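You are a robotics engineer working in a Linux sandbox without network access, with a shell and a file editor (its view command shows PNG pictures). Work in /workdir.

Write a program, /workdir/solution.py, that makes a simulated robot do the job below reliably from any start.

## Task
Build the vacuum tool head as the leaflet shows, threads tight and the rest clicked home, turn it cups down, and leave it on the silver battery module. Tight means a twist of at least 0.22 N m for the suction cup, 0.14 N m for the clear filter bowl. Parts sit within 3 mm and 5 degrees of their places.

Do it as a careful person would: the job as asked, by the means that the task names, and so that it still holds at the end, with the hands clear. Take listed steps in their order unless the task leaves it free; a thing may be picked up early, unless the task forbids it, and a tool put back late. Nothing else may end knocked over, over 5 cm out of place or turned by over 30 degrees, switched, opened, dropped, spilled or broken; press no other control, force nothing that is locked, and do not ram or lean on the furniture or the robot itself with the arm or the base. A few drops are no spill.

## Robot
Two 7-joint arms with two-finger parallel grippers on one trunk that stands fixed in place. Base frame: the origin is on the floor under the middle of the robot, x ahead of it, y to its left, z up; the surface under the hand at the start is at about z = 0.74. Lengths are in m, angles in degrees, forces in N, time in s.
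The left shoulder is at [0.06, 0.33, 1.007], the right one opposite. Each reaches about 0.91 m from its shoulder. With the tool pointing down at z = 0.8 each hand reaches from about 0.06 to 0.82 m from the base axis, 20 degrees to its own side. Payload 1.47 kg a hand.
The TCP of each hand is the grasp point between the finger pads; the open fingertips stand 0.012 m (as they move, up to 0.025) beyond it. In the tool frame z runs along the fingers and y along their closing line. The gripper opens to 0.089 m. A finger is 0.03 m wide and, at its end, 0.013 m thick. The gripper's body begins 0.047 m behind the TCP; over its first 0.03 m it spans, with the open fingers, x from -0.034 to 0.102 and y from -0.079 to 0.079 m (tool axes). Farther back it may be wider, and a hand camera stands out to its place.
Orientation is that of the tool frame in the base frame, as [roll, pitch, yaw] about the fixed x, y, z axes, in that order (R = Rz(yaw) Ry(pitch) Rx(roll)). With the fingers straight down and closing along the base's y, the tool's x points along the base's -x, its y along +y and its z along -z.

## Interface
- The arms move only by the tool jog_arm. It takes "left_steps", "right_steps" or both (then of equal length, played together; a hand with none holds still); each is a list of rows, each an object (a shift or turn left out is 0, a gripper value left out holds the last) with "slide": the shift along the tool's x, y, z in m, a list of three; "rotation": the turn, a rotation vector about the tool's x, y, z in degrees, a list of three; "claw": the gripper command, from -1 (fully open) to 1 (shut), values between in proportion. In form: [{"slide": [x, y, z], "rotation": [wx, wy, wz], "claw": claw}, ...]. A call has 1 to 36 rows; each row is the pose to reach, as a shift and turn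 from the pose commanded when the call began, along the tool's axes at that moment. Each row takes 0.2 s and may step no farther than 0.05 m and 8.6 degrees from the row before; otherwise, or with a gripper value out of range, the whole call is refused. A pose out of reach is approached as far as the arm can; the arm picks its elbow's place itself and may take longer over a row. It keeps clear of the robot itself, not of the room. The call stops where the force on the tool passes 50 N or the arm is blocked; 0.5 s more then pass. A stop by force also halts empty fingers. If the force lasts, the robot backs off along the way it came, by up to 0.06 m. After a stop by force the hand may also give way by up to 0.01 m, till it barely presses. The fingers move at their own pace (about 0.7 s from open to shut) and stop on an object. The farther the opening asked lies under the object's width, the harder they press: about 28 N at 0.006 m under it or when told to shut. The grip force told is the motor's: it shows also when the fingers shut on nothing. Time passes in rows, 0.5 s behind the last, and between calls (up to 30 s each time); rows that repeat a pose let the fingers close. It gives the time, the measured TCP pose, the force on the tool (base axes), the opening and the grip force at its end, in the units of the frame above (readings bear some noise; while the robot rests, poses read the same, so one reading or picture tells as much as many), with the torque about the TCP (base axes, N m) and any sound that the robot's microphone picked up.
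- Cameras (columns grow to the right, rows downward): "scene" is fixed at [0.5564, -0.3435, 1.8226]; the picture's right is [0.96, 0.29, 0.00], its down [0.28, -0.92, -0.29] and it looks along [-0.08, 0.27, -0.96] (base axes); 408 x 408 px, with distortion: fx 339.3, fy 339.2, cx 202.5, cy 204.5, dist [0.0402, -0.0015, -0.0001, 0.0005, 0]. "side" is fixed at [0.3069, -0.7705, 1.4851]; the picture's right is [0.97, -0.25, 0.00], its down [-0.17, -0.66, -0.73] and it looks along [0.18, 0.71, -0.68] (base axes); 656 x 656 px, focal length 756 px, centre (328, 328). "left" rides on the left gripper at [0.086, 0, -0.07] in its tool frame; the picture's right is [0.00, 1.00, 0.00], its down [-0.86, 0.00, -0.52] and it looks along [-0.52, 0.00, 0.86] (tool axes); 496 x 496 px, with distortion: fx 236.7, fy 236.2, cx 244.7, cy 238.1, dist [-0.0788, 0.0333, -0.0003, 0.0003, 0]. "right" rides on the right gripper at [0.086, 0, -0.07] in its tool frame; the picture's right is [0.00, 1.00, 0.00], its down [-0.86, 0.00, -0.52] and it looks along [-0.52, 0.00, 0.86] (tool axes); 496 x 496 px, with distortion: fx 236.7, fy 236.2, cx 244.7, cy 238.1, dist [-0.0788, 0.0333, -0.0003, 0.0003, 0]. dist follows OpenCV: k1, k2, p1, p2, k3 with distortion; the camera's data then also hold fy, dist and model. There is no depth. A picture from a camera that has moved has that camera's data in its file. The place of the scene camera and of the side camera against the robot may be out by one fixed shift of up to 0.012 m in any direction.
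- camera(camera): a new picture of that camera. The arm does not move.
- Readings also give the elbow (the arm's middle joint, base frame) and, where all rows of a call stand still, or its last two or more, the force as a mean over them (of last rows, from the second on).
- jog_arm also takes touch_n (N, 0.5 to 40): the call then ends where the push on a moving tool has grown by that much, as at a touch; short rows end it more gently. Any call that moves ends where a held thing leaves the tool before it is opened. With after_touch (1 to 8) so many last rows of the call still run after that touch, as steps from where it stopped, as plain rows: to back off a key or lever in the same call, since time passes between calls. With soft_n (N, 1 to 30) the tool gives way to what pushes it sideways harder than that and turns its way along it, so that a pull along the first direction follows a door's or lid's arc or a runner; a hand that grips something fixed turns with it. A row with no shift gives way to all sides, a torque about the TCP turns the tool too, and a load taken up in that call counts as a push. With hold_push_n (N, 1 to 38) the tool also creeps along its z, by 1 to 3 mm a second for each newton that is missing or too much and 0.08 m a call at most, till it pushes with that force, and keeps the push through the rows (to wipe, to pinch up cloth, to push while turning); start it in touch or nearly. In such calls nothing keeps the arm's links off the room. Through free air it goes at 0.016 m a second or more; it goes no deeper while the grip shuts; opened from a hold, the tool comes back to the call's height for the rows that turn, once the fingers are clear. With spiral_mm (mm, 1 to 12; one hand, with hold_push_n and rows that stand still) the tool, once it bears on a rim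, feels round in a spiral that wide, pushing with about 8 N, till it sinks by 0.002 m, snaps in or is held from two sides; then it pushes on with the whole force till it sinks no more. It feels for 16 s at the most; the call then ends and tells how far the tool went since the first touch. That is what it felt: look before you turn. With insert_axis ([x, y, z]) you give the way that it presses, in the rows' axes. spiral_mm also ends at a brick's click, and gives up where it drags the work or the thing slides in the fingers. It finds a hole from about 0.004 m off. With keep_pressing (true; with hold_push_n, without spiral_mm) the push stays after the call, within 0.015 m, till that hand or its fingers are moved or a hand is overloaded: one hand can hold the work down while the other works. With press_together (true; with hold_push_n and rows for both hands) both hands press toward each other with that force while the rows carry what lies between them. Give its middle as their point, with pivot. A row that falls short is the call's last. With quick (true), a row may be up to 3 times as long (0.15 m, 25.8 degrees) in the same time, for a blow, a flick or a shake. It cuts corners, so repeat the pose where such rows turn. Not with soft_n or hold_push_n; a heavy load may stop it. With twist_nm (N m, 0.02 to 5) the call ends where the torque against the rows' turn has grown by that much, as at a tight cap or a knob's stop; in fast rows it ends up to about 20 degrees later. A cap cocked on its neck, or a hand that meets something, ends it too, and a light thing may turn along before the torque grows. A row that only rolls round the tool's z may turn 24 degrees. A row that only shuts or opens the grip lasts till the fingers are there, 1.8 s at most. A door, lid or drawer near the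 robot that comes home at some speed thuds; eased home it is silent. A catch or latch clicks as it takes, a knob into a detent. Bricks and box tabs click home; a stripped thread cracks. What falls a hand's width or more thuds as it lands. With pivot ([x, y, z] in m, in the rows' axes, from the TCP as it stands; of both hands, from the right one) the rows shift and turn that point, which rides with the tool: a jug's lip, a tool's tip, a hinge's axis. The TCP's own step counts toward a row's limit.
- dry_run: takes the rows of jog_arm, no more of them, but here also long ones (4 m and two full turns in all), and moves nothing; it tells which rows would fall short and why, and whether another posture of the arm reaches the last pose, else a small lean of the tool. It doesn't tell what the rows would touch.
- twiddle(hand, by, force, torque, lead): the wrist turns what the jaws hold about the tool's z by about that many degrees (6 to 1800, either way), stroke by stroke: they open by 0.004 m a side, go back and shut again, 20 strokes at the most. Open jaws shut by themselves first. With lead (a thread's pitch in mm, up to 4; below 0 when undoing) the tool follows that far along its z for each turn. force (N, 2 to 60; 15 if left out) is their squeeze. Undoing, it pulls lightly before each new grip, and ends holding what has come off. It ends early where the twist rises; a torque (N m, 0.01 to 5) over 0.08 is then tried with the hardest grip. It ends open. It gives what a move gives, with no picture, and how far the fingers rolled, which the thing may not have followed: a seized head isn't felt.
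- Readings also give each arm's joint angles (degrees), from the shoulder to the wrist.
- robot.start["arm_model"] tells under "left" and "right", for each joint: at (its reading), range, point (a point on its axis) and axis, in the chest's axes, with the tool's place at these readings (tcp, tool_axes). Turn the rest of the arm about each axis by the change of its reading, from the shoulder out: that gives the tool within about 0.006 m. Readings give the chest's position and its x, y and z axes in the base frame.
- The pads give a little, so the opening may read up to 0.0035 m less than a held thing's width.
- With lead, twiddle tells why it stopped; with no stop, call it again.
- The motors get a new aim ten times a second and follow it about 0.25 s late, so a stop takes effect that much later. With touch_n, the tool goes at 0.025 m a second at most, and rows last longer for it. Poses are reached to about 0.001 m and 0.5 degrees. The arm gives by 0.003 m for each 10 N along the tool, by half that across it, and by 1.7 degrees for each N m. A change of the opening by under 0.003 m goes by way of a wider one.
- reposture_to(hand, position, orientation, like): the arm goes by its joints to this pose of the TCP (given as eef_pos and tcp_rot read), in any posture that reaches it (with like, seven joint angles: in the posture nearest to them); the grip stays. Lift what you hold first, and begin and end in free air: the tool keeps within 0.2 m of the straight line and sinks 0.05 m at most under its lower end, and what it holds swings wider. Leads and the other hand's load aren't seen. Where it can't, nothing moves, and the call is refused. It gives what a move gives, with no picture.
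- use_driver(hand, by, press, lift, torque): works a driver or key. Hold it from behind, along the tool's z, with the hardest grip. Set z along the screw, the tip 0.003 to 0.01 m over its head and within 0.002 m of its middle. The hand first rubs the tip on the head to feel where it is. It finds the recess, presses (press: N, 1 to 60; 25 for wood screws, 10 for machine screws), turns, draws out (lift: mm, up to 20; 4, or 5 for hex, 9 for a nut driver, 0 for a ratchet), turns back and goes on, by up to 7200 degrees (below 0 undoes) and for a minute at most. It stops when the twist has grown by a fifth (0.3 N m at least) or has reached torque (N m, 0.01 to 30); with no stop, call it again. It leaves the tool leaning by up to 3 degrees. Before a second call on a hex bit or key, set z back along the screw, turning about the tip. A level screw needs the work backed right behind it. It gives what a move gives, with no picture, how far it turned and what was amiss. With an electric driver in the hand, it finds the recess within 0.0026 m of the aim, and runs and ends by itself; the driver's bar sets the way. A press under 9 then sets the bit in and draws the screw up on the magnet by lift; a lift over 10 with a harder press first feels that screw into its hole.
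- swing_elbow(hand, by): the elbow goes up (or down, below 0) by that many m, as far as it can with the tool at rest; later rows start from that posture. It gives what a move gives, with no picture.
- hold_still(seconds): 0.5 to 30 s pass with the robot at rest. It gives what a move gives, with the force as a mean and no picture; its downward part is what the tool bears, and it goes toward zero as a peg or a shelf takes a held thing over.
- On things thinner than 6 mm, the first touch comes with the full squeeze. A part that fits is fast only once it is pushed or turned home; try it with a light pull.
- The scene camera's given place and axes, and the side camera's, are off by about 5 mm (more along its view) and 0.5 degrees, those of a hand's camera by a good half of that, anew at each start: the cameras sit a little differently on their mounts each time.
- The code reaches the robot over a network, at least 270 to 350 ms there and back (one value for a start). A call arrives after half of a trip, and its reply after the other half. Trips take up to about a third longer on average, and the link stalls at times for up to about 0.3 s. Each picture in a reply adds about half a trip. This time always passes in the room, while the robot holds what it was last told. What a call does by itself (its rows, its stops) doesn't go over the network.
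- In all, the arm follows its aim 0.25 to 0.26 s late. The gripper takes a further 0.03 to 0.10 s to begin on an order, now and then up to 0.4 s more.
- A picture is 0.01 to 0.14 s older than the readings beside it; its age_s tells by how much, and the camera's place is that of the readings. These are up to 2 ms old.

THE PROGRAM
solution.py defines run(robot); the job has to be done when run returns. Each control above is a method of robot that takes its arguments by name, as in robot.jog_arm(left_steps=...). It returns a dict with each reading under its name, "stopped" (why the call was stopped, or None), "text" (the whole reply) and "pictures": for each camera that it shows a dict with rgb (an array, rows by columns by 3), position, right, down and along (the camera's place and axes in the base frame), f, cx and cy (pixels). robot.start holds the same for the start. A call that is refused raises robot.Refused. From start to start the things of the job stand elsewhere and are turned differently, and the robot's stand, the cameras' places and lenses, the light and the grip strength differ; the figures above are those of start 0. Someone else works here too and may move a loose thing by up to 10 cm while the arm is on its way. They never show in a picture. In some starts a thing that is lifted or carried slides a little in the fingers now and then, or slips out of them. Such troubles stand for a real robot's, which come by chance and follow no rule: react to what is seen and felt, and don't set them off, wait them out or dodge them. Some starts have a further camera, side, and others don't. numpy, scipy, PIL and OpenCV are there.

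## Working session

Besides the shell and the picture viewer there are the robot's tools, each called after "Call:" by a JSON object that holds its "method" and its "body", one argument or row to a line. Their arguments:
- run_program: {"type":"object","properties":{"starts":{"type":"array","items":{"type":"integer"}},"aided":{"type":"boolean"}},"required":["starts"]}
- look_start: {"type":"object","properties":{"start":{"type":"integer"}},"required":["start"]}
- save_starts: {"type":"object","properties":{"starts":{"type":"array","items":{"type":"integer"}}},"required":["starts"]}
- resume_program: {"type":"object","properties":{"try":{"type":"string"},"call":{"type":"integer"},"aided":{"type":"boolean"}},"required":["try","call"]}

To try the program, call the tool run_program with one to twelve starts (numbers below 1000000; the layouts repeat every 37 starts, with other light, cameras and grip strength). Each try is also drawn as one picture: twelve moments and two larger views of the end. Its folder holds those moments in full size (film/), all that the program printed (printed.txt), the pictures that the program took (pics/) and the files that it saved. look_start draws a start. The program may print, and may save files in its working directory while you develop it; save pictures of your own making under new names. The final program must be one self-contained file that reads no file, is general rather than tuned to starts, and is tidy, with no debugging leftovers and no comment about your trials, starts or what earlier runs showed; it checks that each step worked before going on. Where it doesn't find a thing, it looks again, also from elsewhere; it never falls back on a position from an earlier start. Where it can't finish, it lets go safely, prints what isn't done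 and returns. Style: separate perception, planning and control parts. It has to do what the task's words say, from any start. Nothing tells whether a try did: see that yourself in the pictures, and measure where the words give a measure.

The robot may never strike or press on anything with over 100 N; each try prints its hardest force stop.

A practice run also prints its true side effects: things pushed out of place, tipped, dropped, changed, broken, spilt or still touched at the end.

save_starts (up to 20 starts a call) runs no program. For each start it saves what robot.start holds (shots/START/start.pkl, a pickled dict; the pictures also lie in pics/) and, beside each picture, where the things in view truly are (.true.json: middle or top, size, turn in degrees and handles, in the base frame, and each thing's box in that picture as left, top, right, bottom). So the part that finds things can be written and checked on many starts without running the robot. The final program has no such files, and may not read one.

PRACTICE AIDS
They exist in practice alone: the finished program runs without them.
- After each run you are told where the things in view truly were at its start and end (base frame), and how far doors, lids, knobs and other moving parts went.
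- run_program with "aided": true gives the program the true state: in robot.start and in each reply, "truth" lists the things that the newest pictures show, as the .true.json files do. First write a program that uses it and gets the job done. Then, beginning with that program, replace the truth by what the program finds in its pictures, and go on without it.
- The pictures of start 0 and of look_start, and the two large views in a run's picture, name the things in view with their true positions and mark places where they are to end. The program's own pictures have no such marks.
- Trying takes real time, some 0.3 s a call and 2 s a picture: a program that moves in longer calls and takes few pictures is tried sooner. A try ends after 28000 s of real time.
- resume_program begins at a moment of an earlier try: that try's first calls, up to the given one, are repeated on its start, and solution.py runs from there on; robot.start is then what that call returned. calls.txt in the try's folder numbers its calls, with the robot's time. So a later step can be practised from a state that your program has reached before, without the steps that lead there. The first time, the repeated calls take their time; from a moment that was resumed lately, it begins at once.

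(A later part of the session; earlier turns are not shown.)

```bash
cd /workdir && cat build.sh && wc -l src/*.py
```

```text
#!/bin/bash
# build.sh [experiment file]: src -> core.py (no DEV lines); solution.py = src + experiment + dev harness
cd /workdir; cat src/[a-g]_*.py > _dev.py; grep -v '# DEV$' _dev.py > core.py; cat _dev.py $1 devtail.py > solution.py; python3 -m py_compile solution.py
  208 src/a_geometry.py
  120 src/b_models.py
  523 src/c_perception.py
  223 src/d_planning.py
  268 src/e_control.py
  149 src/f_scene.py
  557 src/g_job.py
 2048 total
```

```bash
cd /workdir && cat src/a_geometry.py src/b_models.py
```

```text
"""Builds the vacuum tool head from its loose parts and sets it, cups down, on the battery module.

Sections: geometry, what the things look like, perception, planning, control, and the job itself.
Lengths are in metres and angles in degrees; model dimensions are written in millimetres.
"""
from dataclasses import dataclass, field
from functools import cached_property, lru_cache
from itertools import cycle, product

import cv2
import numpy as np
from scipy.spatial.transform import Rotation

MM = 1e-3
BENCH_Z = 0.74
UP = np.array([0.0, 0.0, 1.0])


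class Setback(Exception):
    """A step did not work out; it can be tried again after a new look."""


class Trouble(Exception):
    """The job cannot go on."""


# ======================================================================================
# Geometry
# ======================================================================================

def turn(axis, degrees):
    return Rotation.from_euler(axis, degrees, degrees=True).as_matrix()


def heading(vector):
    return float(np.degrees(np.arctan2(vector[1], vector[0])))


def wrap(degrees):
    return (degrees + 180.0) % 360.0 - 180.0


def unit(vectors):
    return vectors / (np.linalg.norm(vectors, axis=-1, keepdims=True) + 1e-12)


def apart(a, b):
    """Horizontal distance between two points."""
    return float(np.hypot(a[0] - b[0], a[1] - b[1]))


class Pose:
    """A rigid placement: position p and rotation matrix R."""

    def __init__(self, p=(0, 0, 0), R=None):
        self.p = np.array(p, float)
        self.R = np.eye(3) if R is None else np.array(R, float)

    def __matmul__(self, other):
        return Pose(self.R @ other.p + self.p, self.R @ other.R)

    def __call__(self, points):
        return np.asarray(points, float) @ self.R.T + self.p

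    def inverse(self):
        return Pose(-self.R.T @ self.p, self.R.T)

    def shifted(self, offset):
        return Pose(self.p + offset, self.R)

    def varied(self, change):
        """This pose shifted by change[:3] and turned about its origin by the vector change[3:] (rad)."""
        return Pose(self.p + change[:3], Rotation.from_rotvec(change[3:]).as_matrix() @ self.R)

    def change_to(self, other):
        return np.r_[other.p - self.p, Rotation.from_matrix(other.R @ self.R.T).as_rotvec()]

    @property
    def yaw(self):
        return heading(self.R[:, 0])


def tool_yaw(pose):
    """The heading of the hand camera's side of a tool pose."""
    return heading(pose.R[:, 1]) + 90


def tool_pose(position, yaw, tilt=0.0):
    """Fingers down, hand camera toward yaw; a tilt swings the fingers toward the camera's side."""
    return Pose(position, turn("z", yaw) @ turn("y", -tilt) @ np.diag([1.0, -1.0, -1.0]))


class Round:
    """A cylinder or cone with its axis along z. Dimensions in millimetres."""

    def __init__(self, z0, z1, r0, r1=None, at=(0, 0), colours=(), rims=(0, 1)):
        self.z0, self.z1, self.r0 = z0 * MM, z1 * MM, r0 * MM
        self.r1 = self.r0 if r1 is None else r1 * MM
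        self.centre = np.array(at, float) * MM
        self.colours, self.rims = colours, rims
        self.slope = (self.r1 - self.r0) / (self.z1 - self.z0)

    def surface(self, angle, share):
        z = share * (self.z1 - self.z0)
        radius = self.r0 + self.slope * z
        return np.c_[self.centre[0] + radius * np.cos(angle), self.centre[1] + radius * np.sin(angle), self.z0 + z]

    @cached_property
    def corners(self):
        angle = np.tile(np.linspace(0, 2 * np.pi, 20, endpoint=False), 2)
        return self.surface(angle, np.repeat([0.0, 1.0], 20))

    def edges(self, eye, step):
        """Points on the rims and on the outline seen from eye, with the edge's direction at each."""
        points, ways = [np.zeros((0, 3))], [np.zeros((0, 3))]
        for end in self.rims:
            angle = np.linspace(0, 2 * np.pi, max(8, int(2 * np.pi * self.r1 / step)), endpoint=False)
            points.append(self.surface(angle, np.full(len(angle), float(end))))
            ways.append(np.c_[-np.sin(angle), np.cos(angle), 0 * angle])
        toward = eye[:2] - self.centre
        cosine = (self.r0 + self.slope * (eye[2] - self.z0)) / (np.hypot(*toward) + 1e-9)
        if abs(cosine) < 1:
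            count = max(1, int((self.z1 - self.z0) / step))
            angle = np.radians(heading(toward)) + np.repeat([-1, 1], count) * np.arccos(cosine)
            points.append(self.surface(angle, np.tile((np.arange(count) + 0.5) / count, 2)))
            ways.append(unit(np.c_[self.slope * np.cos(angle), self.slope * np.sin(angle), np.ones(2 * count)]))
        return np.concatenate(points), np.concatenate(ways)

    def hides(self, eye, points, margin):
        """Which sight lines from the points to the eye cross this solid, grown by the margin."""
        sight = eye - points
        rise = np.where(np.abs(sight[:, 2]) < 1e-9, 1e-9, sight[:, 2])
        ends = np.sort([(self.z0 - margin - points[:, 2]) / rise, (self.z1 + margin - points[:, 2]) / rise], axis=0)
        first, last = np.maximum(ends[0], 0), np.minimum(ends[1], 1)
        radius = self.r0 + margin + self.slope * (points[:, 2] - self.z0)
        offset = points[:, :2] - self.centre
        a = (sight[:, :2] ** 2).sum(1) - (self.slope * rise) ** 2
        b = (offset * sight[:, :2]).sum(1) - radius * self.slope * rise
        c = (offset ** 2).sum(1) - radius ** 2
        t = np.stack([first, last, np.clip(-b / np.where(a == 0, 1e-12, a), first, last)])
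        return (first < last) & ((a * t * t + 2 * b * t + c).min(0) < 0)

    def distance(self, points):
        radial = np.linalg.norm(points[:, :2] - self.centre, axis=1) - max(self.r0, self.r1)
        axial = np.maximum(self.z0 - points[:, 2], points[:, 2] - self.z1)
        return signed_length(np.c_[radial, axial])


class Block:
    """A box along the axes. Dimensions in millimetres; if outlined, its top's edges are used in fits."""

    def __init__(self, low, high, outlined=False):
        self.low, self.high = np.minimum(low, high) * MM, np.maximum(low, high) * MM
        self.outlined, self.colours = outlined, ()

    @cached_property
    def corners(self):
        return self.filled(np.inf)

    def filled(self, step):
        axes = [np.linspace(a, b, 2 + int((b - a) / step)) for a, b in zip(self.low, self.high)]
        return np.stack(np.meshgrid(*axes), -1).reshape(-1, 3)

    def edges(self, eye, step):
        points, ways = [np.zeros((0, 3))], [np.zeros((0, 3))]
        for axis in (0, 1) if self.outlined else ():
            along = np.arange(self.low[axis] + step, self.high[axis], 1.5 * step)
            for side in (self.low, self.high):
                line = np.tile([side[0], side[1], self.high[2]], (len(along), 1))
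                line[:, axis] = along
                points.append(line)
                ways.append(np.tile(np.eye(3)[axis], (len(along), 1)))
        return np.concatenate(points), np.concatenate(ways)

    def hides(self, eye, points, margin):
        sight = eye - points
        sight = np.where(np.abs(sight) < 1e-9, 1e-9, sight)
        a, b = (self.low - margin - points) / sight, (self.high + margin - points) / sight
        return np.maximum(np.minimum(a, b).max(1), 0) < np.minimum(np.maximum(a, b).min(1), 1)

    def distance(self, points):
        return signed_length(np.maximum(self.low - points, points - self.high))


def signed_length(excess):
    return np.linalg.norm(np.maximum(excess, 0), axis=1) + np.minimum(excess.max(1), 0)


@dataclass
class Body:
    """Solids at a pose."""
    solids: list
    pose: Pose

    def hides(self, eye, points, margin):
        back = self.pose.inverse()
        eye, points = back(eye), back(points)
        return np.any([solid.hides(eye, points, margin) for solid in self.solids], axis=0)

    @cached_property
    def corners(self):
        return self.pose(np.concatenate([solid.corners for solid in self.solids]))

    def distance(self, points):
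        points = self.pose.inverse()(points)
        return np.min([solid.distance(points) for solid in self.solids], axis=0)


# ======================================================================================
# What the things look like
# ======================================================================================

OTHER, BENCH, BLACK, GREY, WHITE, RED, ORANGE, YELLOW, BLUE, UNSEEN = range(10)


@dataclass(eq=False)
class Kind:
    """A kind of part, standing on z = 0 the way it goes onto the turned-over frame."""
    name: str
    colour: int         # the colour that it is found by
    solids: list
    height: float
    width: float        # where the fingers hold it
    grip: float         # height of the fingertips over its foot when it is held
    clicks: bool = False
    torque: float = 0   # the least twist of a tight thread; 0 if it is not screwed
    pitch: float = 0
    leans: tuple = (90, 180)    # how far from upright it can come to rest when it has fallen

    @property
    def radius(self):
        return max(max(solid.r0, solid.r1) for solid in self.solids)


def bore(z, radius):
    """The mouth of a bore in an end face."""
    return Round(z - 0.01, z + 0.01, radius, rims=(1,))


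FILTER = Kind("white filter", WHITE, [Round(0, 23.3, 9.2, colours=(WHITE, GREY)), bore(0, 4.4), bore(23.3, 4.4)],
              0.024, 0.018, 0.006, leans=(90,))
BOWL = Kind("clear filter bowl", BLUE,
            [Round(0, 8, 16.8, colours=(BLUE,)), Round(8, 36.6, 16.3, colours=(BLUE,), rims=(1,)), bore(0, 13)],
            0.038, 0.032, 0.014, torque=0.14, pitch=1.5 * MM)
EJECTOR = Kind("yellow ejector", YELLOW,
               [Round(0, 24.6, 9.5, colours=(YELLOW,)), Round(24.6, 34.2, 3.7)],
               0.035, 0.019, 0.008, clicks=True, leans=(90,))
SILENCER = Kind("black silencer", BLACK, [Round(0, 22.3, 8.85, colours=(BLACK,)), bore(0, 4.4)],
                0.024, 0.018, 0.006, clicks=True)
SENSOR = Kind("orange tipped sensor", ORANGE,
              [Round(0, 22.2, 7.8, rims=(0,)), Round(22.2, 34.9, 7.8, colours=(ORANGE,))],
              0.036, 0.016, 0.016, clicks=True)
SPACER = Kind("red spacer", RED, [Round(0, 39.6, 9.8, colours=(RED,)), bore(0, 5.2), bore(39.6, 5.2)],
              0.040, 0.020, 0.016, leans=(90,))
CUP = Kind("suction cup", BLACK,
           [Round(0, 13, 12.1, rims=(0,)), Round(13, 18, 13.7, 18.2, colours=(BLACK,), rims=(1,)),
            Round(18, 23.3, 18.2, 16.8, colours=(BLACK,), rims=()),
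            Round(23.3, 35.6, 16.8, 20, colours=(BLACK,), rims=(1,))],
           0.036, 0.040, 0.014, torque=0.22, pitch=1.25 * MM, leans=(73, 83, 180))
KINDS = (CUP, BOWL, SPACER, EJECTOR, SENSOR, FILTER, SILENCER)
HEAD_BY_BOWL = Kind("tool head", BLUE, BOWL.solids, BOWL.height, BOWL.width, BOWL.grip)
FLANGE = Kind("tool head", ORANGE, [Round(0, 20, 21.3, colours=(ORANGE,))], 0.02, 0.044, 0.004)

# The frame lies turned over: z = 0 is the bench and x runs from the filter's end to the ejector's.
PLATE_TOP = 27
HEAD_HEIGHT = 0.103
STUDS = [(x, y) for x in (-82, 82) for y in (-34, 34)]
RINGS = [(9, -37), (9, 37)]
FRAME = ([Block((-99.5, -48.4, 20), (99.5, 48.4, 26.4), outlined=True), Block((-68, -45, 0), (68, 45, 20)),
          Round(26.4, 32.1, 11.3, at=(-26, 0)), Round(32.1, 46.5, 3.7, at=(-26, 0)), Round(26.4, 37.8, 4.8, at=(36, 0))]
         + [Round(26.4, 37, 11.3, at=at) for at in RINGS] + [Round(26.4, 74.6, 3.8, at=at) for at in STUDS])

# The head's top side, cups down: z = 0 is the top of the rails, with the flange between them.
HEAD_TOP = [Block((-99.5, -48.4, -26.4), (99.5, 48.4, -23), outlined=True), Round(-23, -3, 21.3, rims=(1,)),
            Block((-72, -46, -20), (72, -24, 0)), Block((-72, 24, -20), (72, 46, 0))]
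TURNED_OVER = Pose(R=turn("x", 180))

MODULE_HEIGHT = 0.097
MODULE = [Block((-125, -75, 0), (125, 75, 97), outlined=True), Block((-140, -75, 0), (140, 75, 94)),
          Block((-158, -92, 0), (158, 92, 30))]


@dataclass(eq=False)
class Seat:
    """A place on the frame. Heights of the part's foot, in millimetres: mouth is where it meets what
    it goes onto, home is where it ends, and a screwed part first comes to rest higher by its thread."""
    kind: Kind
    at: tuple
    mouth: float
    home: float
    thread: float = 0
    height: float = None    # where its part is now; None while the seat is empty
    tight: bool = False

    def point(self, height):
        return np.array([*self.at, height]) * MM


def leaflet_seats():
    """The seats in the leaflet's order."""
    return ([Seat(FILTER, (-26, 0), 48, 34), Seat(BOWL, (-26, 0), 58, PLATE_TOP, thread=4.6),
             Seat(EJECTOR, (36, 0), 39, PLATE_TOP), Seat(SILENCER, (36, 0), 62, 53)]
            + [Seat(SENSOR, at, 38, PLATE_TOP) for at in RINGS] + [Seat(SPACER, at, 76, PLATE_TOP) for at in STUDS]
            + [Seat(CUP, at, 76, 67, thread=5) for at in STUDS])


FULL_OPENING = 0.089
FINGER_HALF_WIDTH = 0.015


def fingertip(opening):
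    """How far the fingertips stand beyond the TCP; they swing on links 55 mm long."""
    return 0.025 - 0.055 + np.sqrt(0.055 ** 2 - (opening / 2 - 0.0085) ** 2)


def gripper_solids(opening):
    """Fingers and links, then palm, wrist and camera, in the tool frame."""
    gap, tip = opening / 2 / MM, fingertip(opening) / MM
    solids = []
    for side in (-1, 1):
        solids += [Block((-15.5, side * gap, tip - 42), (15.5, side * (gap + 13), tip)),
                   Block((-15.5, side * gap, -50), (15.5, side * (gap + 27), tip - 36))]
    span = max(gap + 35, 58)
    return solids + [Block((-20, -span, -90), (20, span, -47)), Block((-36, -48, -170), (36, 48, -47)),
                     Block((-78, -25, -170), (-36, 25, -100)), Block((64, -24, -100), (110, 24, -47)),
                     Block((-48, -48, -300), (48, 48, -170))]
```

```bash
cd /workdir && cat src/c_perception.py
```

```text
# ======================================================================================
# Perception
# ======================================================================================

BENCH_RGB = np.array([70.0, 105.0, 105.0])
CAMERA_IN_TOOL = Pose((0.086, 0, -0.07), np.array([[0, 1, 0], [-0.8564, 0, -0.5163], [-0.5163, 0, 0.8564]]).T)


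def bench_colour(rgb):
    """The bench's colour in this picture, which sets the white balance; None if little of it shows."""
    pixels = rgb[::2, ::2].reshape(-1, 3).astype(np.float32)
    r, g, b = pixels.T
    teal = (g > 1.18 * r) & (b > 1.1 * r) & (b < 1.2 * g) & (g > 35)
    if teal.sum() < 800:
        return None
    pixels = pixels[teal]
    return np.median(pixels[pixels[:, 1] >= np.percentile(pixels[:, 1], 30)], axis=0)


def colour_labels(balanced):
    r, g, b = cv2.GaussianBlur(balanced, (0, 0), 0.7).transpose(2, 0, 1) + 6
    redness, blueness = r / g, b / g
    plain = (blueness > 0.8) & (blueness < 1.16) & (redness < 1.25)
    rules = [((redness > 1.6) & (blueness > np.where(redness > 2.9, 0.6, 0.76)) & (r > 28), RED),
             ((redness > 1.4) & (blueness <= 0.76) & (r > 70), ORANGE),
             ((redness > 0.85) & (redness <= 1.4) & (blueness < 0.68) & (g > 60), YELLOW),
             ((blueness >= 1.16) & (redness < 1.0) & (b > 55), BLUE),
             ((g < 48) | (plain & (redness > 0.8) & (g < 84)), BLACK),
             (plain & (redness <= 0.8), BENCH),
             (plain & (g > 125), WHITE),
             (plain, GREY)]
    return np.select([rule for rule, _ in rules], [label for _, label in rules], OTHER).astype(np.uint8)


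class View:
    """A hand camera's picture. The camera's true place is its stated one times its mount."""

    def __init__(self, picture, mount, balance, opening):
        self.mount = mount
        axes = np.array([picture["right"], picture["down"], picture["along"]]).T
        self.stated = Pose(picture["position"], Rotation.from_matrix(axes).as_matrix())
        self.focal = np.array([picture["f"], picture.get("fy", picture["f"])])
        self.centre = np.array([picture["cx"], picture["cy"]])
        self.distortion = np.array(picture.get("dist", np.zeros(5)), float)
        self.image = (picture["rgb"] * (BENCH_RGB / balance)).astype(np.float32)
        self.labels = colour_labels(self.image)
        self.tool = self.stated @ CAMERA_IN_TOOL.inverse()
        self.gripper = Body(gripper_solids(opening)[:6], self.tool)

    @property
    def pose(self):
        return self.stated @ self.mount.pose

    def lens(self, seen):
        """Pixels of points given in the camera's frame."""
        flat = np.clip(seen[..., :2] / np.maximum(seen[..., 2:], 1e-3), -3, 3)
        x, y = flat[..., 0], flat[..., 1]
        r = x * x + y * y
        k1, k2, p1, p2, k3 = self.distortion
        radial = 1 + r * (k1 + r * (k2 + r * k3))
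        bent = np.stack([x * radial + 2 * p1 * x * y + p2 * (r + 2 * x * x),
                         y * radial + p1 * (r + 2 * y * y) + 2 * p2 * x * y], -1)
        return bent * self.focal + self.centre

    def project(self, points):
        return self.lens(self.pose.inverse()(points))

    def on_level(self, pixel, z):
        """The point at height z that a pixel shows; None if its ray does not go down."""
        flat = (np.array(pixel, float) - self.centre) / self.focal
        flat = cv2.undistortPoints(flat.reshape(1, 1, 2), np.eye(3), self.distortion).ravel()
        pose = self.pose
        ray = pose.R @ np.r_[flat, 1]
        return pose.p + ray * (z - pose.p[2]) / ray[2] if ray[2] < -0.2 else None

    def inside(self, pixels, border=0):
        size = np.array(self.labels.shape[::-1])
        return ((pixels >= border) & (pixels <= size - 1 - border)).all(-1)

    def shows(self, points, blockers=(), margin=MM):
        """Which points are in the picture and hidden neither by the hand nor by the blockers."""
        pixels = self.project(points)
        free, eye = self.inside(pixels, 4), self.pose.p
        free[free] = ~self.gripper.hides(eye, points[free], margin)
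        for body in blockers:
            outline = self.project(body.corners)
            near = free & ((pixels > outline.min(0) - 6) & (pixels < outline.max(0) + 6)).all(1)
            if near.any():
                free[near] = ~body.hides(eye, points[near], margin)
        return free

    def labels_at(self, points):
        pixels = np.rint(self.project(points)).astype(int)
        within = self.inside(pixels)
        found = np.full(within.shape, UNSEEN, np.uint8)
        found[within] = self.labels[pixels[within][:, 1], pixels[within][:, 0]]
        return found

    def paint(self, canvas, body, grow=0, by_solid=False):
        """Draws the body's solids on a canvas of the picture's size, the far ones first."""
        eye = self.pose.p
        outlines = [body.pose(solid.corners) for solid in body.solids]
        for index in np.argsort([-np.linalg.norm(points.mean(0) - eye) for points in outlines]):
            hull = cv2.convexHull(np.rint(self.project(outlines[index]) * 16).astype(np.int32))
            cv2.fillConvexPoly(canvas, hull, int(index) + 1 if by_solid else 1, shift=4)
            if grow:
                cv2.polylines(canvas, [hull], True, 1, thickness=2 * grow, shift=4)
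        return canvas

    def masked_labels(self, blockers):
        """The colour labels, with what the hand and the blockers cover marked as unseen."""
        covered = np.zeros_like(self.labels)
        for body in [self.gripper, *blockers]:
            self.paint(covered, body, grow=2)
        return np.where(covered > 0, UNSEEN, self.labels)


@dataclass
class Mount:
    """How a camera sits off its stated place, in its own frame."""
    pose: Pose = field(default_factory=Pose)


# -------------------------------------------------------------------- fitting models to edges

def visible_edges(view, bodies, blockers, step):
    """The edges of the bodies that the view should show, as points and directions in the base frame."""
    eye = view.pose.p
    points, ways = [], []
    for body in bodies:
        local_eye = body.pose.inverse()(eye)
        for solid in body.solids:
            some_points, some_ways = solid.edges(local_eye, step)
            points.append(body.pose(some_points))
            ways.append(some_ways @ body.pose.R.T)
    points, ways = np.concatenate(points), np.concatenate(ways)
    keep = view.shows(points, blockers)
    for body in bodies:
        keep[keep] = ~body.hides(eye, points[keep], -0.2 * MM)
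    return points[keep], ways[keep]


def find_edges(view, points, ways, reach):
    """Searches across each model edge for the picture's edge: its pixel, the normal, and a weight."""
    pixels = view.project(points)
    along = unit(view.project(points + ways * 0.2 * MM) - pixels)
    normal = np.c_[along[:, 1], -along[:, 0]]
    offsets = np.arange(-reach - 1, reach + 1.01, 0.25)
    line = pixels[:, None] + normal[:, None] * offsets[None, :, None]
    profile = sum(cv2.remap(view.image, (line + along[:, None] * k).astype(np.float32), None, cv2.INTER_CUBIC,
                            borderMode=cv2.BORDER_REPLICATE) for k in (-1, 0, 1)) / 3
    slope, offsets = np.linalg.norm(profile[:, 4:] - profile[:, :-4], axis=2), offsets[2:-2]
    before, here, after = slope[:, :-2], slope[:, 1:-1], slope[:, 2:]
    peaks = here * ((here >= before) & (here > after))
    best = np.arange(len(points)), (peaks * np.exp(-(offsets[1:-1] / reach) ** 2)).argmax(1)
    bend = np.minimum(before[best] - 2 * here[best] + after[best], -1e-6)
    offset = offsets[1:-1][best[1]] + 0.25 * np.clip(0.5 * (before[best] - after[best]) / bend, -1, 1)
    return pixels + normal * offset[:, None], normal, np.clip((peaks[best] - 4) / 14, 0, 1)


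@dataclass
class Fit:
    pose: Pose
    support: float      # the share of the model's visible edge that the pictures bear out
    count: int          # how many edge points were in view


SLIDING = np.diag([0.03, 0.03, 0, 0, 0, 0])[:2]
SEATED = np.diag([0.0005, 0.0005, 0.005, 0, 0, 0])[:3]
PLANAR = np.diag([0.03, 0.03, 0, 0, 0, 0.3])[[0, 1, 5]]
TUMBLING = np.diag([0.03, 0.03, 0.005, 0.2, 0.2, 0.3])
SWAYING = np.diag([0.01, 0.01, 0.01, 0.05, 0.05, 0.05])
MOUNT_PLAY = np.diag([0.004, 0.004, 0.008, 0.006, 0.006, 0.006])


def fit_model(views, bodies_at, start, freedom, reaches, blockers=(), step=2 * MM, free_mount=False):
    """Moves a model till its edges lie on those of the pictures.

    bodies_at gives the model's bodies at a pose. Each row of freedom is a change of pose by one
    standard deviation. reaches are the search widths in pixels, one for each round. With free_mount
    the mount that the views share is fitted too, and is left as fitted.
    """
    mount = views[0].mount
    first_mount, split = mount.pose, len(freedom)
    x = np.zeros(split + 6 * free_mount)

    def poses(x):
        return start.varied(x[:split] @ freedom), first_mount.varied(x[split:] @ MOUNT_PLAY) if free_mount else None

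    def misses(x):
        pose, mounted = poses(x)
        return np.concatenate([
            ((view.lens(((view.stated @ (mounted or view.mount.pose)).inverse() @ pose)(points)) - pixels) * normal).sum(1)
            for view, points, pixels, normal, _ in edges])

    for reach in reaches:
        pose, edges = poses(x)[0], []
        for view in views:
            points, ways = visible_edges(view, bodies_at(pose), blockers, step)
            if len(points):
                edges.append((view, pose.inverse()(points), *find_edges(view, points, ways, reach)))
        if not edges:
            return Fit(start, 0.0, 0)
        strength = np.concatenate([edge[4] for edge in edges])
        miss = misses(x)
        slopes = np.array([(misses(x + 1e-4 * axis) - miss) / 1e-4 for axis in np.eye(len(x))]).T
        change = np.zeros(len(x))
        for scale in (reach / 2, reach / 3, reach / 4, reach / 4):
            weight = strength / (1 + ((miss + slopes @ change) / scale) ** 2) ** 2
            change = -np.linalg.solve(slopes.T @ (slopes * weight[:, None]) + np.eye(len(x)),
                                      slopes.T @ (miss * weight) + x)
        x = x + change
        if free_mount:
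            mount.pose = poses(x)[1]
    support = float(np.mean((np.abs(misses(x)) < 0.8) * np.minimum(2 * strength, 1)))
    return Fit(poses(x)[0], support, len(strength))


# -------------------------------------------------------------------- the frame and the module

class Grid:
    """Square cells over the part of the room that the arms work in."""
    CELL = 0.005
    LOW, HIGH = np.array([0.2, -0.7]), np.array([1.05, 0.75])

    @classmethod
    def points(cls, z):
        x, y = (np.arange(low, high, cls.CELL) for low, high in zip(cls.LOW, cls.HIGH))
        return np.stack(np.broadcast_arrays(x[:, None], y[None, :], z), -1)

    @classmethod
    def labels(cls, view, z):
        """The view's colour labels laid on the level z."""
        pixels = view.project(cls.points(z)).astype(np.float32)
        return cv2.remap(view.masked_labels(()), pixels, None, cv2.INTER_NEAREST, borderValue=UNSEEN)


def find_rectangles(views, z, half_size, band, count):
    """Likely poses of a pale rectangle at height z with bare bench in a band around it."""
    laid = np.array([Grid.labels(view, z) for view in views])
    seen = np.maximum((laid != UNSEEN).sum(0), 1)
    bench = ((laid == BENCH).sum(0) / seen).astype(np.float32)
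    pale = (np.isin(laid, (GREY, WHITE)).sum(0) / seen).astype(np.float32)
    radius = int((np.hypot(*half_size) + band[1]) / Grid.CELL) + 1
    offsets = np.stack(np.mgrid[-radius:radius + 1, -radius:radius + 1], -1) * Grid.CELL
    yaws, scores = np.arange(0, 180, 5), []
    for yaw in yaws:
        beyond = (np.abs(offsets @ turn("z", yaw)[:2, :2]) - half_size).max(-1)
        within, around = (beyond < 0).astype(np.float32), ((beyond > band[0]) & (beyond < band[1])).astype(np.float32)
        scores.append(cv2.filter2D(pale - bench, -1, within / within.sum(), borderType=cv2.BORDER_CONSTANT)
                      + cv2.filter2D(bench - pale / 2, -1, around / around.sum(), borderType=cv2.BORDER_CONSTANT))
    best, best_yaw = np.max(scores, axis=0), yaws[np.argmax(scores, axis=0)]
    places, found = Grid.points(BENCH_Z), []
    for _ in range(count):
        cell = np.unravel_index(best.argmax(), best.shape)
        found.append(Pose(places[cell], turn("z", best_yaw[cell])))
        best[np.linalg.norm(places - places[cell], axis=-1) < 0.06] = -np.inf
    return found


def search_frame(views, frame_at):
    """The frame's pose from wide views, or None."""
    fits = [fit_model(views, frame_at, Pose(guess.p, guess.R @ turn("z", flip)), PLANAR, (6, 4, 3, 2), step=3 * MM)
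            for guess in find_rectangles(views, BENCH_Z + 0.026, (0.1, 0.049), (0.003, 0.02), 3) for flip in (0, 180)]

    def merit(fit):
        dark = [solid.surface(np.arange(12) * np.pi / 6, np.full(12, 0.7)) for solid in FRAME[5:7]]
        labels = np.concatenate([view.labels_at(fit.pose(np.concatenate(dark))) for view in views])
        return fit.support + 0.3 * np.mean(labels == BLACK) if fit.count > 80 else 0

    best = max(fits, key=merit)
    return best.pose if merit(best) > 0.4 else None


def search_module(views):
    """The battery module's pose from wide views, or None."""
    fits = [fit_model(views, lambda pose: [Body(MODULE, pose)], guess, PLANAR, (8, 5, 3, 2), step=3 * MM)
            for guess in find_rectangles(views, BENCH_Z + MODULE_HEIGHT, (0.125, 0.075), (0.004, 0.05), 2)]
    best = max(fits, key=lambda fit: fit.support * (fit.count > 80))
    return best.pose if best.support > 0.35 else None


def fit_head(views, frame, freedom=SWAYING):
    """Fits the head's top side near a pose of the frame; the fit's pose is the frame's too."""
    fits = [fit_model(views, lambda pose: [Body(HEAD_TOP, pose @ TURNED_OVER)], frame, freedom, reaches)
            for reaches in ((5, 4, 2.5, 1.5), (16, 12, 8, 6, 4, 2.5, 1.5))]
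    return max(fits, key=lambda fit: fit.support * (fit.count > 80))


def search_head(views):
    """The frame's pose if the head stands cups down on the bench or on the module; else None."""
    fits = []
    for level in (BENCH_Z + HEAD_HEIGHT, BENCH_Z + HEAD_HEIGHT + MODULE_HEIGHT):
        places = []
        for _, _, place in PartFinder(views, (), Ground(level - 0.015)).patches(FLANGE):
            if all(apart(place, other) > 0.01 for other in places):
                places.append(np.r_[place[:2], level])
        fits += [fit_head(views, Pose(place, turn("z", yaw)) @ TURNED_OVER, PLANAR)
                 for place, yaw in product(places, range(0, 180, 15))]
    best = max(fits, key=lambda fit: fit.support, default=None)
    return best.pose if best and best.support > 0.55 else None


def calibrate(views, frame_at, frame_pose):
    """Fits a hand camera's mount and the frame's pose together, from views around the frame."""
    return fit_model(views, frame_at, frame_pose, PLANAR, (12, 9, 6, 4, 3, 2, 1.5, 1.5), free_mount=True)


# -------------------------------------------------------------------- loose parts

@dataclass
class Ground:
    """A level that parts rest on, and its colours."""
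    level: float
    colours: tuple = ()


ON_BENCH = Ground(BENCH_Z, (BENCH,))
ON_PLATE = Ground(BENCH_Z + PLATE_TOP * MM, (GREY, WHITE, BENCH))


@dataclass(eq=False)
class Part:
    kind: Kind
    pose: Pose
    score: float = 1.0      # how well its colours and edges agree with the pictures
    evidence: float = 0.0   # edge points that the pictures bear out, less those that they do not

    @cached_property
    def body(self):
        return Body(self.kind.solids, self.pose)

    @property
    def middle(self):
        return self.pose(UP * self.kind.height / 2)

    @property
    def lowest(self):
        return self.body.corners[:, 2].min()

    @property
    def upright(self):
        return self.pose.R[2, 2] > 0.95

    @property
    def inverted(self):
        return self.pose.R[2, 2] < -0.9

    @property
    def ground(self):
        return ON_PLATE if self.lowest > BENCH_Z + 0.018 else ON_BENCH


def resting(kind, place, lean, yaw):
    """A part resting with its middle over the place, its axis leaning from upright toward the yaw."""
    part = Part(kind, Pose(place, turn("z", yaw) @ turn("y", lean)))
    return Part(kind, part.pose.shifted(place - np.r_[part.middle[:2], part.lowest]))


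def colour_match(view, labels, part, ground_colours):
    """How well the part's colours and outline agree with the labels; None if it is mostly unseen."""
    if not view.inside(view.project(part.middle), 3):
        return None
    drawn = view.paint(np.zeros_like(labels), part.body, by_solid=True)
    left, top, width, height = cv2.boundingRect(drawn)
    pad = 3 + max(width, height) // 5
    window = np.s_[max(top - pad, 0):top + height + pad, max(left - pad, 0):left + width + pad]
    drawn, labels = drawn[window], labels[window]
    depth = cv2.distanceTransform((drawn > 0).astype(np.uint8), cv2.DIST_L2, 3)
    beyond = cv2.distanceTransform((drawn == 0).astype(np.uint8), cv2.DIST_L2, 3)
    seen = labels != UNSEEN
    coloured, right = np.zeros_like(seen), np.zeros_like(seen)
    for index, solid in enumerate(part.kind.solids):
        if solid.colours:
            coloured |= (drawn == index + 1) & (depth > 1.5)
            right |= (drawn == index + 1) & np.isin(labels, solid.colours)
    around = (beyond > 1) & (beyond < pad) & seen
    if (coloured & seen).sum() < max(6, 0.6 * coloured.sum()) or around.sum() < 10:
        return None
    spill = np.mean(labels[around] == part.kind.colour)
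    ground = np.mean(np.isin(labels[around], ground_colours))
    return right[coloured & seen].mean() * max(1 - 1.5 * spill, 0) * min(1, 0.3 + 2 * ground)


class PartFinder:
    """Finds loose parts on one level in a set of views, leaving out what the blockers cover."""

    def __init__(self, views, blockers, ground):
        self.views, self.blockers, self.ground = views, blockers, ground
        self.labels = [view.masked_labels(blockers) for view in views]

    def score(self, part):
        matches = [colour_match(view, labels, part, self.ground.colours) for view, labels in zip(self.views, self.labels)]
        matches = sorted((match for match in matches if match is not None), reverse=True)
        if not matches:
            return 0.0
        return float(np.mean(matches[:max(2, len(matches) - 1)])) * (0.9 if len(matches) == 1 < len(self.views) else 1)

    def is_gone(self, part):
        """Whether some view shows bare bench where the part should be."""
        for view, labels in zip(self.views, self.labels):
            if view.inside(view.project(part.middle), 10):
                if np.mean(labels[view.paint(np.zeros_like(labels), part.body) > 0] == BENCH) > 0.7:
                    return True
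        return False

    def refine(self, part, freedom=None):
        if freedom is None:
            freedom = SLIDING if abs(part.pose.R[2, 2]) > 0.95 else PLANAR
        views = [view for view in self.views if view.inside(view.project(part.middle), 3)]
        if not views:
            return Part(part.kind, part.pose, 0.0)
        to_middle = Pose(UP * part.kind.height / 2)
        fit = fit_model(views, lambda pose: [Body(part.kind.solids, pose @ to_middle.inverse())], part.pose @ to_middle,
                        freedom, (4, 2.5, 1.5), self.blockers, step=1.5 * MM)
        fitted = Part(part.kind, fit.pose @ to_middle.inverse(), evidence=fit.count * (2 * fit.support - 1))
        fitted.score = self.score(fitted) * min(1, 0.2 + fit.support)
        return fitted

    def pinpoint(self, part):
        """The part's exact place, if it is within about a centimetre of where it is thought to be."""
        offsets = [np.array([x, y, 0]) * 0.004 for x, y in product(range(-2, 3), repeat=2) if abs(x * y) < 4]
        return likeliest([self.refine(Part(part.kind, part.pose.shifted(offset))) for offset in offsets])

    def patches(self, kind):
        """The views and centre pixels of the patches that have the kind's colour and about its size."""
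        for view, labels in zip(self.views, self.labels):
            mask = cv2.morphologyEx((labels == kind.colour).astype(np.uint8), cv2.MORPH_OPEN, np.ones((2, 2)))
            _, _, stats, centres = cv2.connectedComponentsWithStats(mask)
            for area, centre in zip(stats[1:, cv2.CC_STAT_AREA], centres[1:]):
                place = view.on_level(centre, self.ground.level + kind.height / 2)
                if place is None or (place[:2] < Grid.LOW).any() or (place[:2] > Grid.HIGH).any():
                    continue
                disc = np.pi * (kind.radius * view.focal[0] / np.linalg.norm(place - view.pose.p)) ** 2
                if 0.35 * disc < area < 10 * disc:
                    yield view, centre, place

    def guesses(self, kind, view, pixel, lean):
        """The likelier ways for a part to rest at that lean with its colour at the pixel."""
        coloured = [solid for solid in kind.solids if kind.colour in solid.colours]
        middle, top = (coloured[0].z0 + coloured[-1].z1) / 2, coloured[-1].z1
        guesses = []
        for yaw, height in product(range(0, 360, 20), [middle]) if lean % 180 else product([0], [middle, top]):
            pose = resting(kind, UP * self.ground.level, lean, yaw).pose
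            patch = pose(UP * height)
            guess = Part(kind, pose.shifted(view.on_level(pixel, patch[2]) - patch))
            guess.score = self.score(guess)
            guesses.append(guess)
        guesses.sort(key=lambda guess: -guess.score)
        return [guess for guess in guesses[:6] if guess.score > max(0.2, 0.8 * guesses[0].score)]

    def find(self, kind, leans, where, least):
        """The parts of the kind that rest at one of the leans, in places that pass the test where."""
        found = []
        for view, pixel, place in self.patches(kind):
            if where(place) and all(apart(place, part.middle) > 0.012 or part.score < 0.7 for part in found):
                fitted = [self.refine(guess) for lean in leans for guess in self.guesses(kind, view, pixel, lean)]
                if fitted and likeliest(fitted).score > least:
                    found.append(likeliest(fitted))
        return distinct(found)


def likeliest(parts):
    """Of readings of one thing that agree about equally well, the one that explains the most edges."""
    best = max(part.score for part in parts)
    return max((part for part in parts if part.score >= 0.88 * best), key=lambda part: part.evidence)


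def overlap(part, other):
    return apart(part.middle, other.middle) < 0.8 * (part.kind.radius + other.kind.radius)


def distinct(parts):
    """Of parts that claim the same place, keeps the likeliest; the surest come first."""
    kept = []
    while parts:
        surest = max(parts, key=lambda part: part.score)
        kept.append(likeliest([part for part in parts if overlap(part, surest)]))
        parts = [part for part in parts if not overlap(part, surest)]
    return kept


def fit_in_hand(view, kind, held):
    """Fits a held part's pose in the tool frame. It can slide and turn only along the pads."""
    x, y, z = view.tool.R.T
    freedom = np.array([[*x * MM, 0, 0, 0], [*y * 0.5 * MM, 0, 0, 0], [*z * 3 * MM, 0, 0, 0], [0, 0, 0, *y * 0.03]])
    fits = [fit_model([view], lambda pose: [Body(kind.solids, pose)], (view.tool @ held).shifted(-UP * sag * MM),
                      freedom, (4, 3, 2, 1.5, 1.5), step=MM) for sag in (0, 4, 8)]
    best = max(fits, key=lambda fit: fit.support)
    return Fit(view.tool.inverse() @ best.pose, best.support, best.count)


# -------------------------------------------------------------------- the bench and the leaflet

def bare_bench(views):
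    """The cells that some view shows as bench."""
    return np.any([Grid.labels(view, BENCH_Z) == BENCH for view in views], axis=0)


def search_leaflet(views, bench, others):
    """The leaflet's stand as a slab leaning back from its front edge; None if it does not show."""
    places = Grid.points(BENCH_Z)
    pale = np.any([np.isin(Grid.labels(view, BENCH_Z), (GREY, WHITE)) for view in views], axis=0) & ~bench
    for body in others:
        pale &= body.distance(places.reshape(-1, 3) + UP * 0.02).reshape(pale.shape) > 0.03
    pale = cv2.morphologyEx(pale.astype(np.uint8), cv2.MORPH_OPEN, np.ones((9, 9))) > 0
    front = pale[8:] & ~pale[7:-1] & bench[6:-2] & bench[:-8]
    front &= (bench[::-1].cumsum(0)[::-1].max(1) > 0)[8:, None]
    columns = np.flatnonzero(front.any(0))
    edge = places[8 + front.argmax(0)[columns], columns, :2]
    best = np.zeros((0, 2))
    for yaw in range(-30, 31):
        depth = edge @ turn("z", yaw)[:2, 0]
        together = np.abs(depth[:, None] - depth) < Grid.CELL
        if len(edge) and together.sum(1).max() > len(best):
            best, best_yaw = edge[together[together.sum(1).argmax()]], yaw
    if len(best) < 40:
        return None
    half = np.ptp(best[:, 1]) / 2 / MM + 10
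    middle = np.r_[(best.min(0) + best.max(0)) / 2, BENCH_Z]
    return Body([Block((0, -half, 0), (100, half, 305))], Pose(middle, turn("z", best_yaw) @ turn("y", 29)))
```

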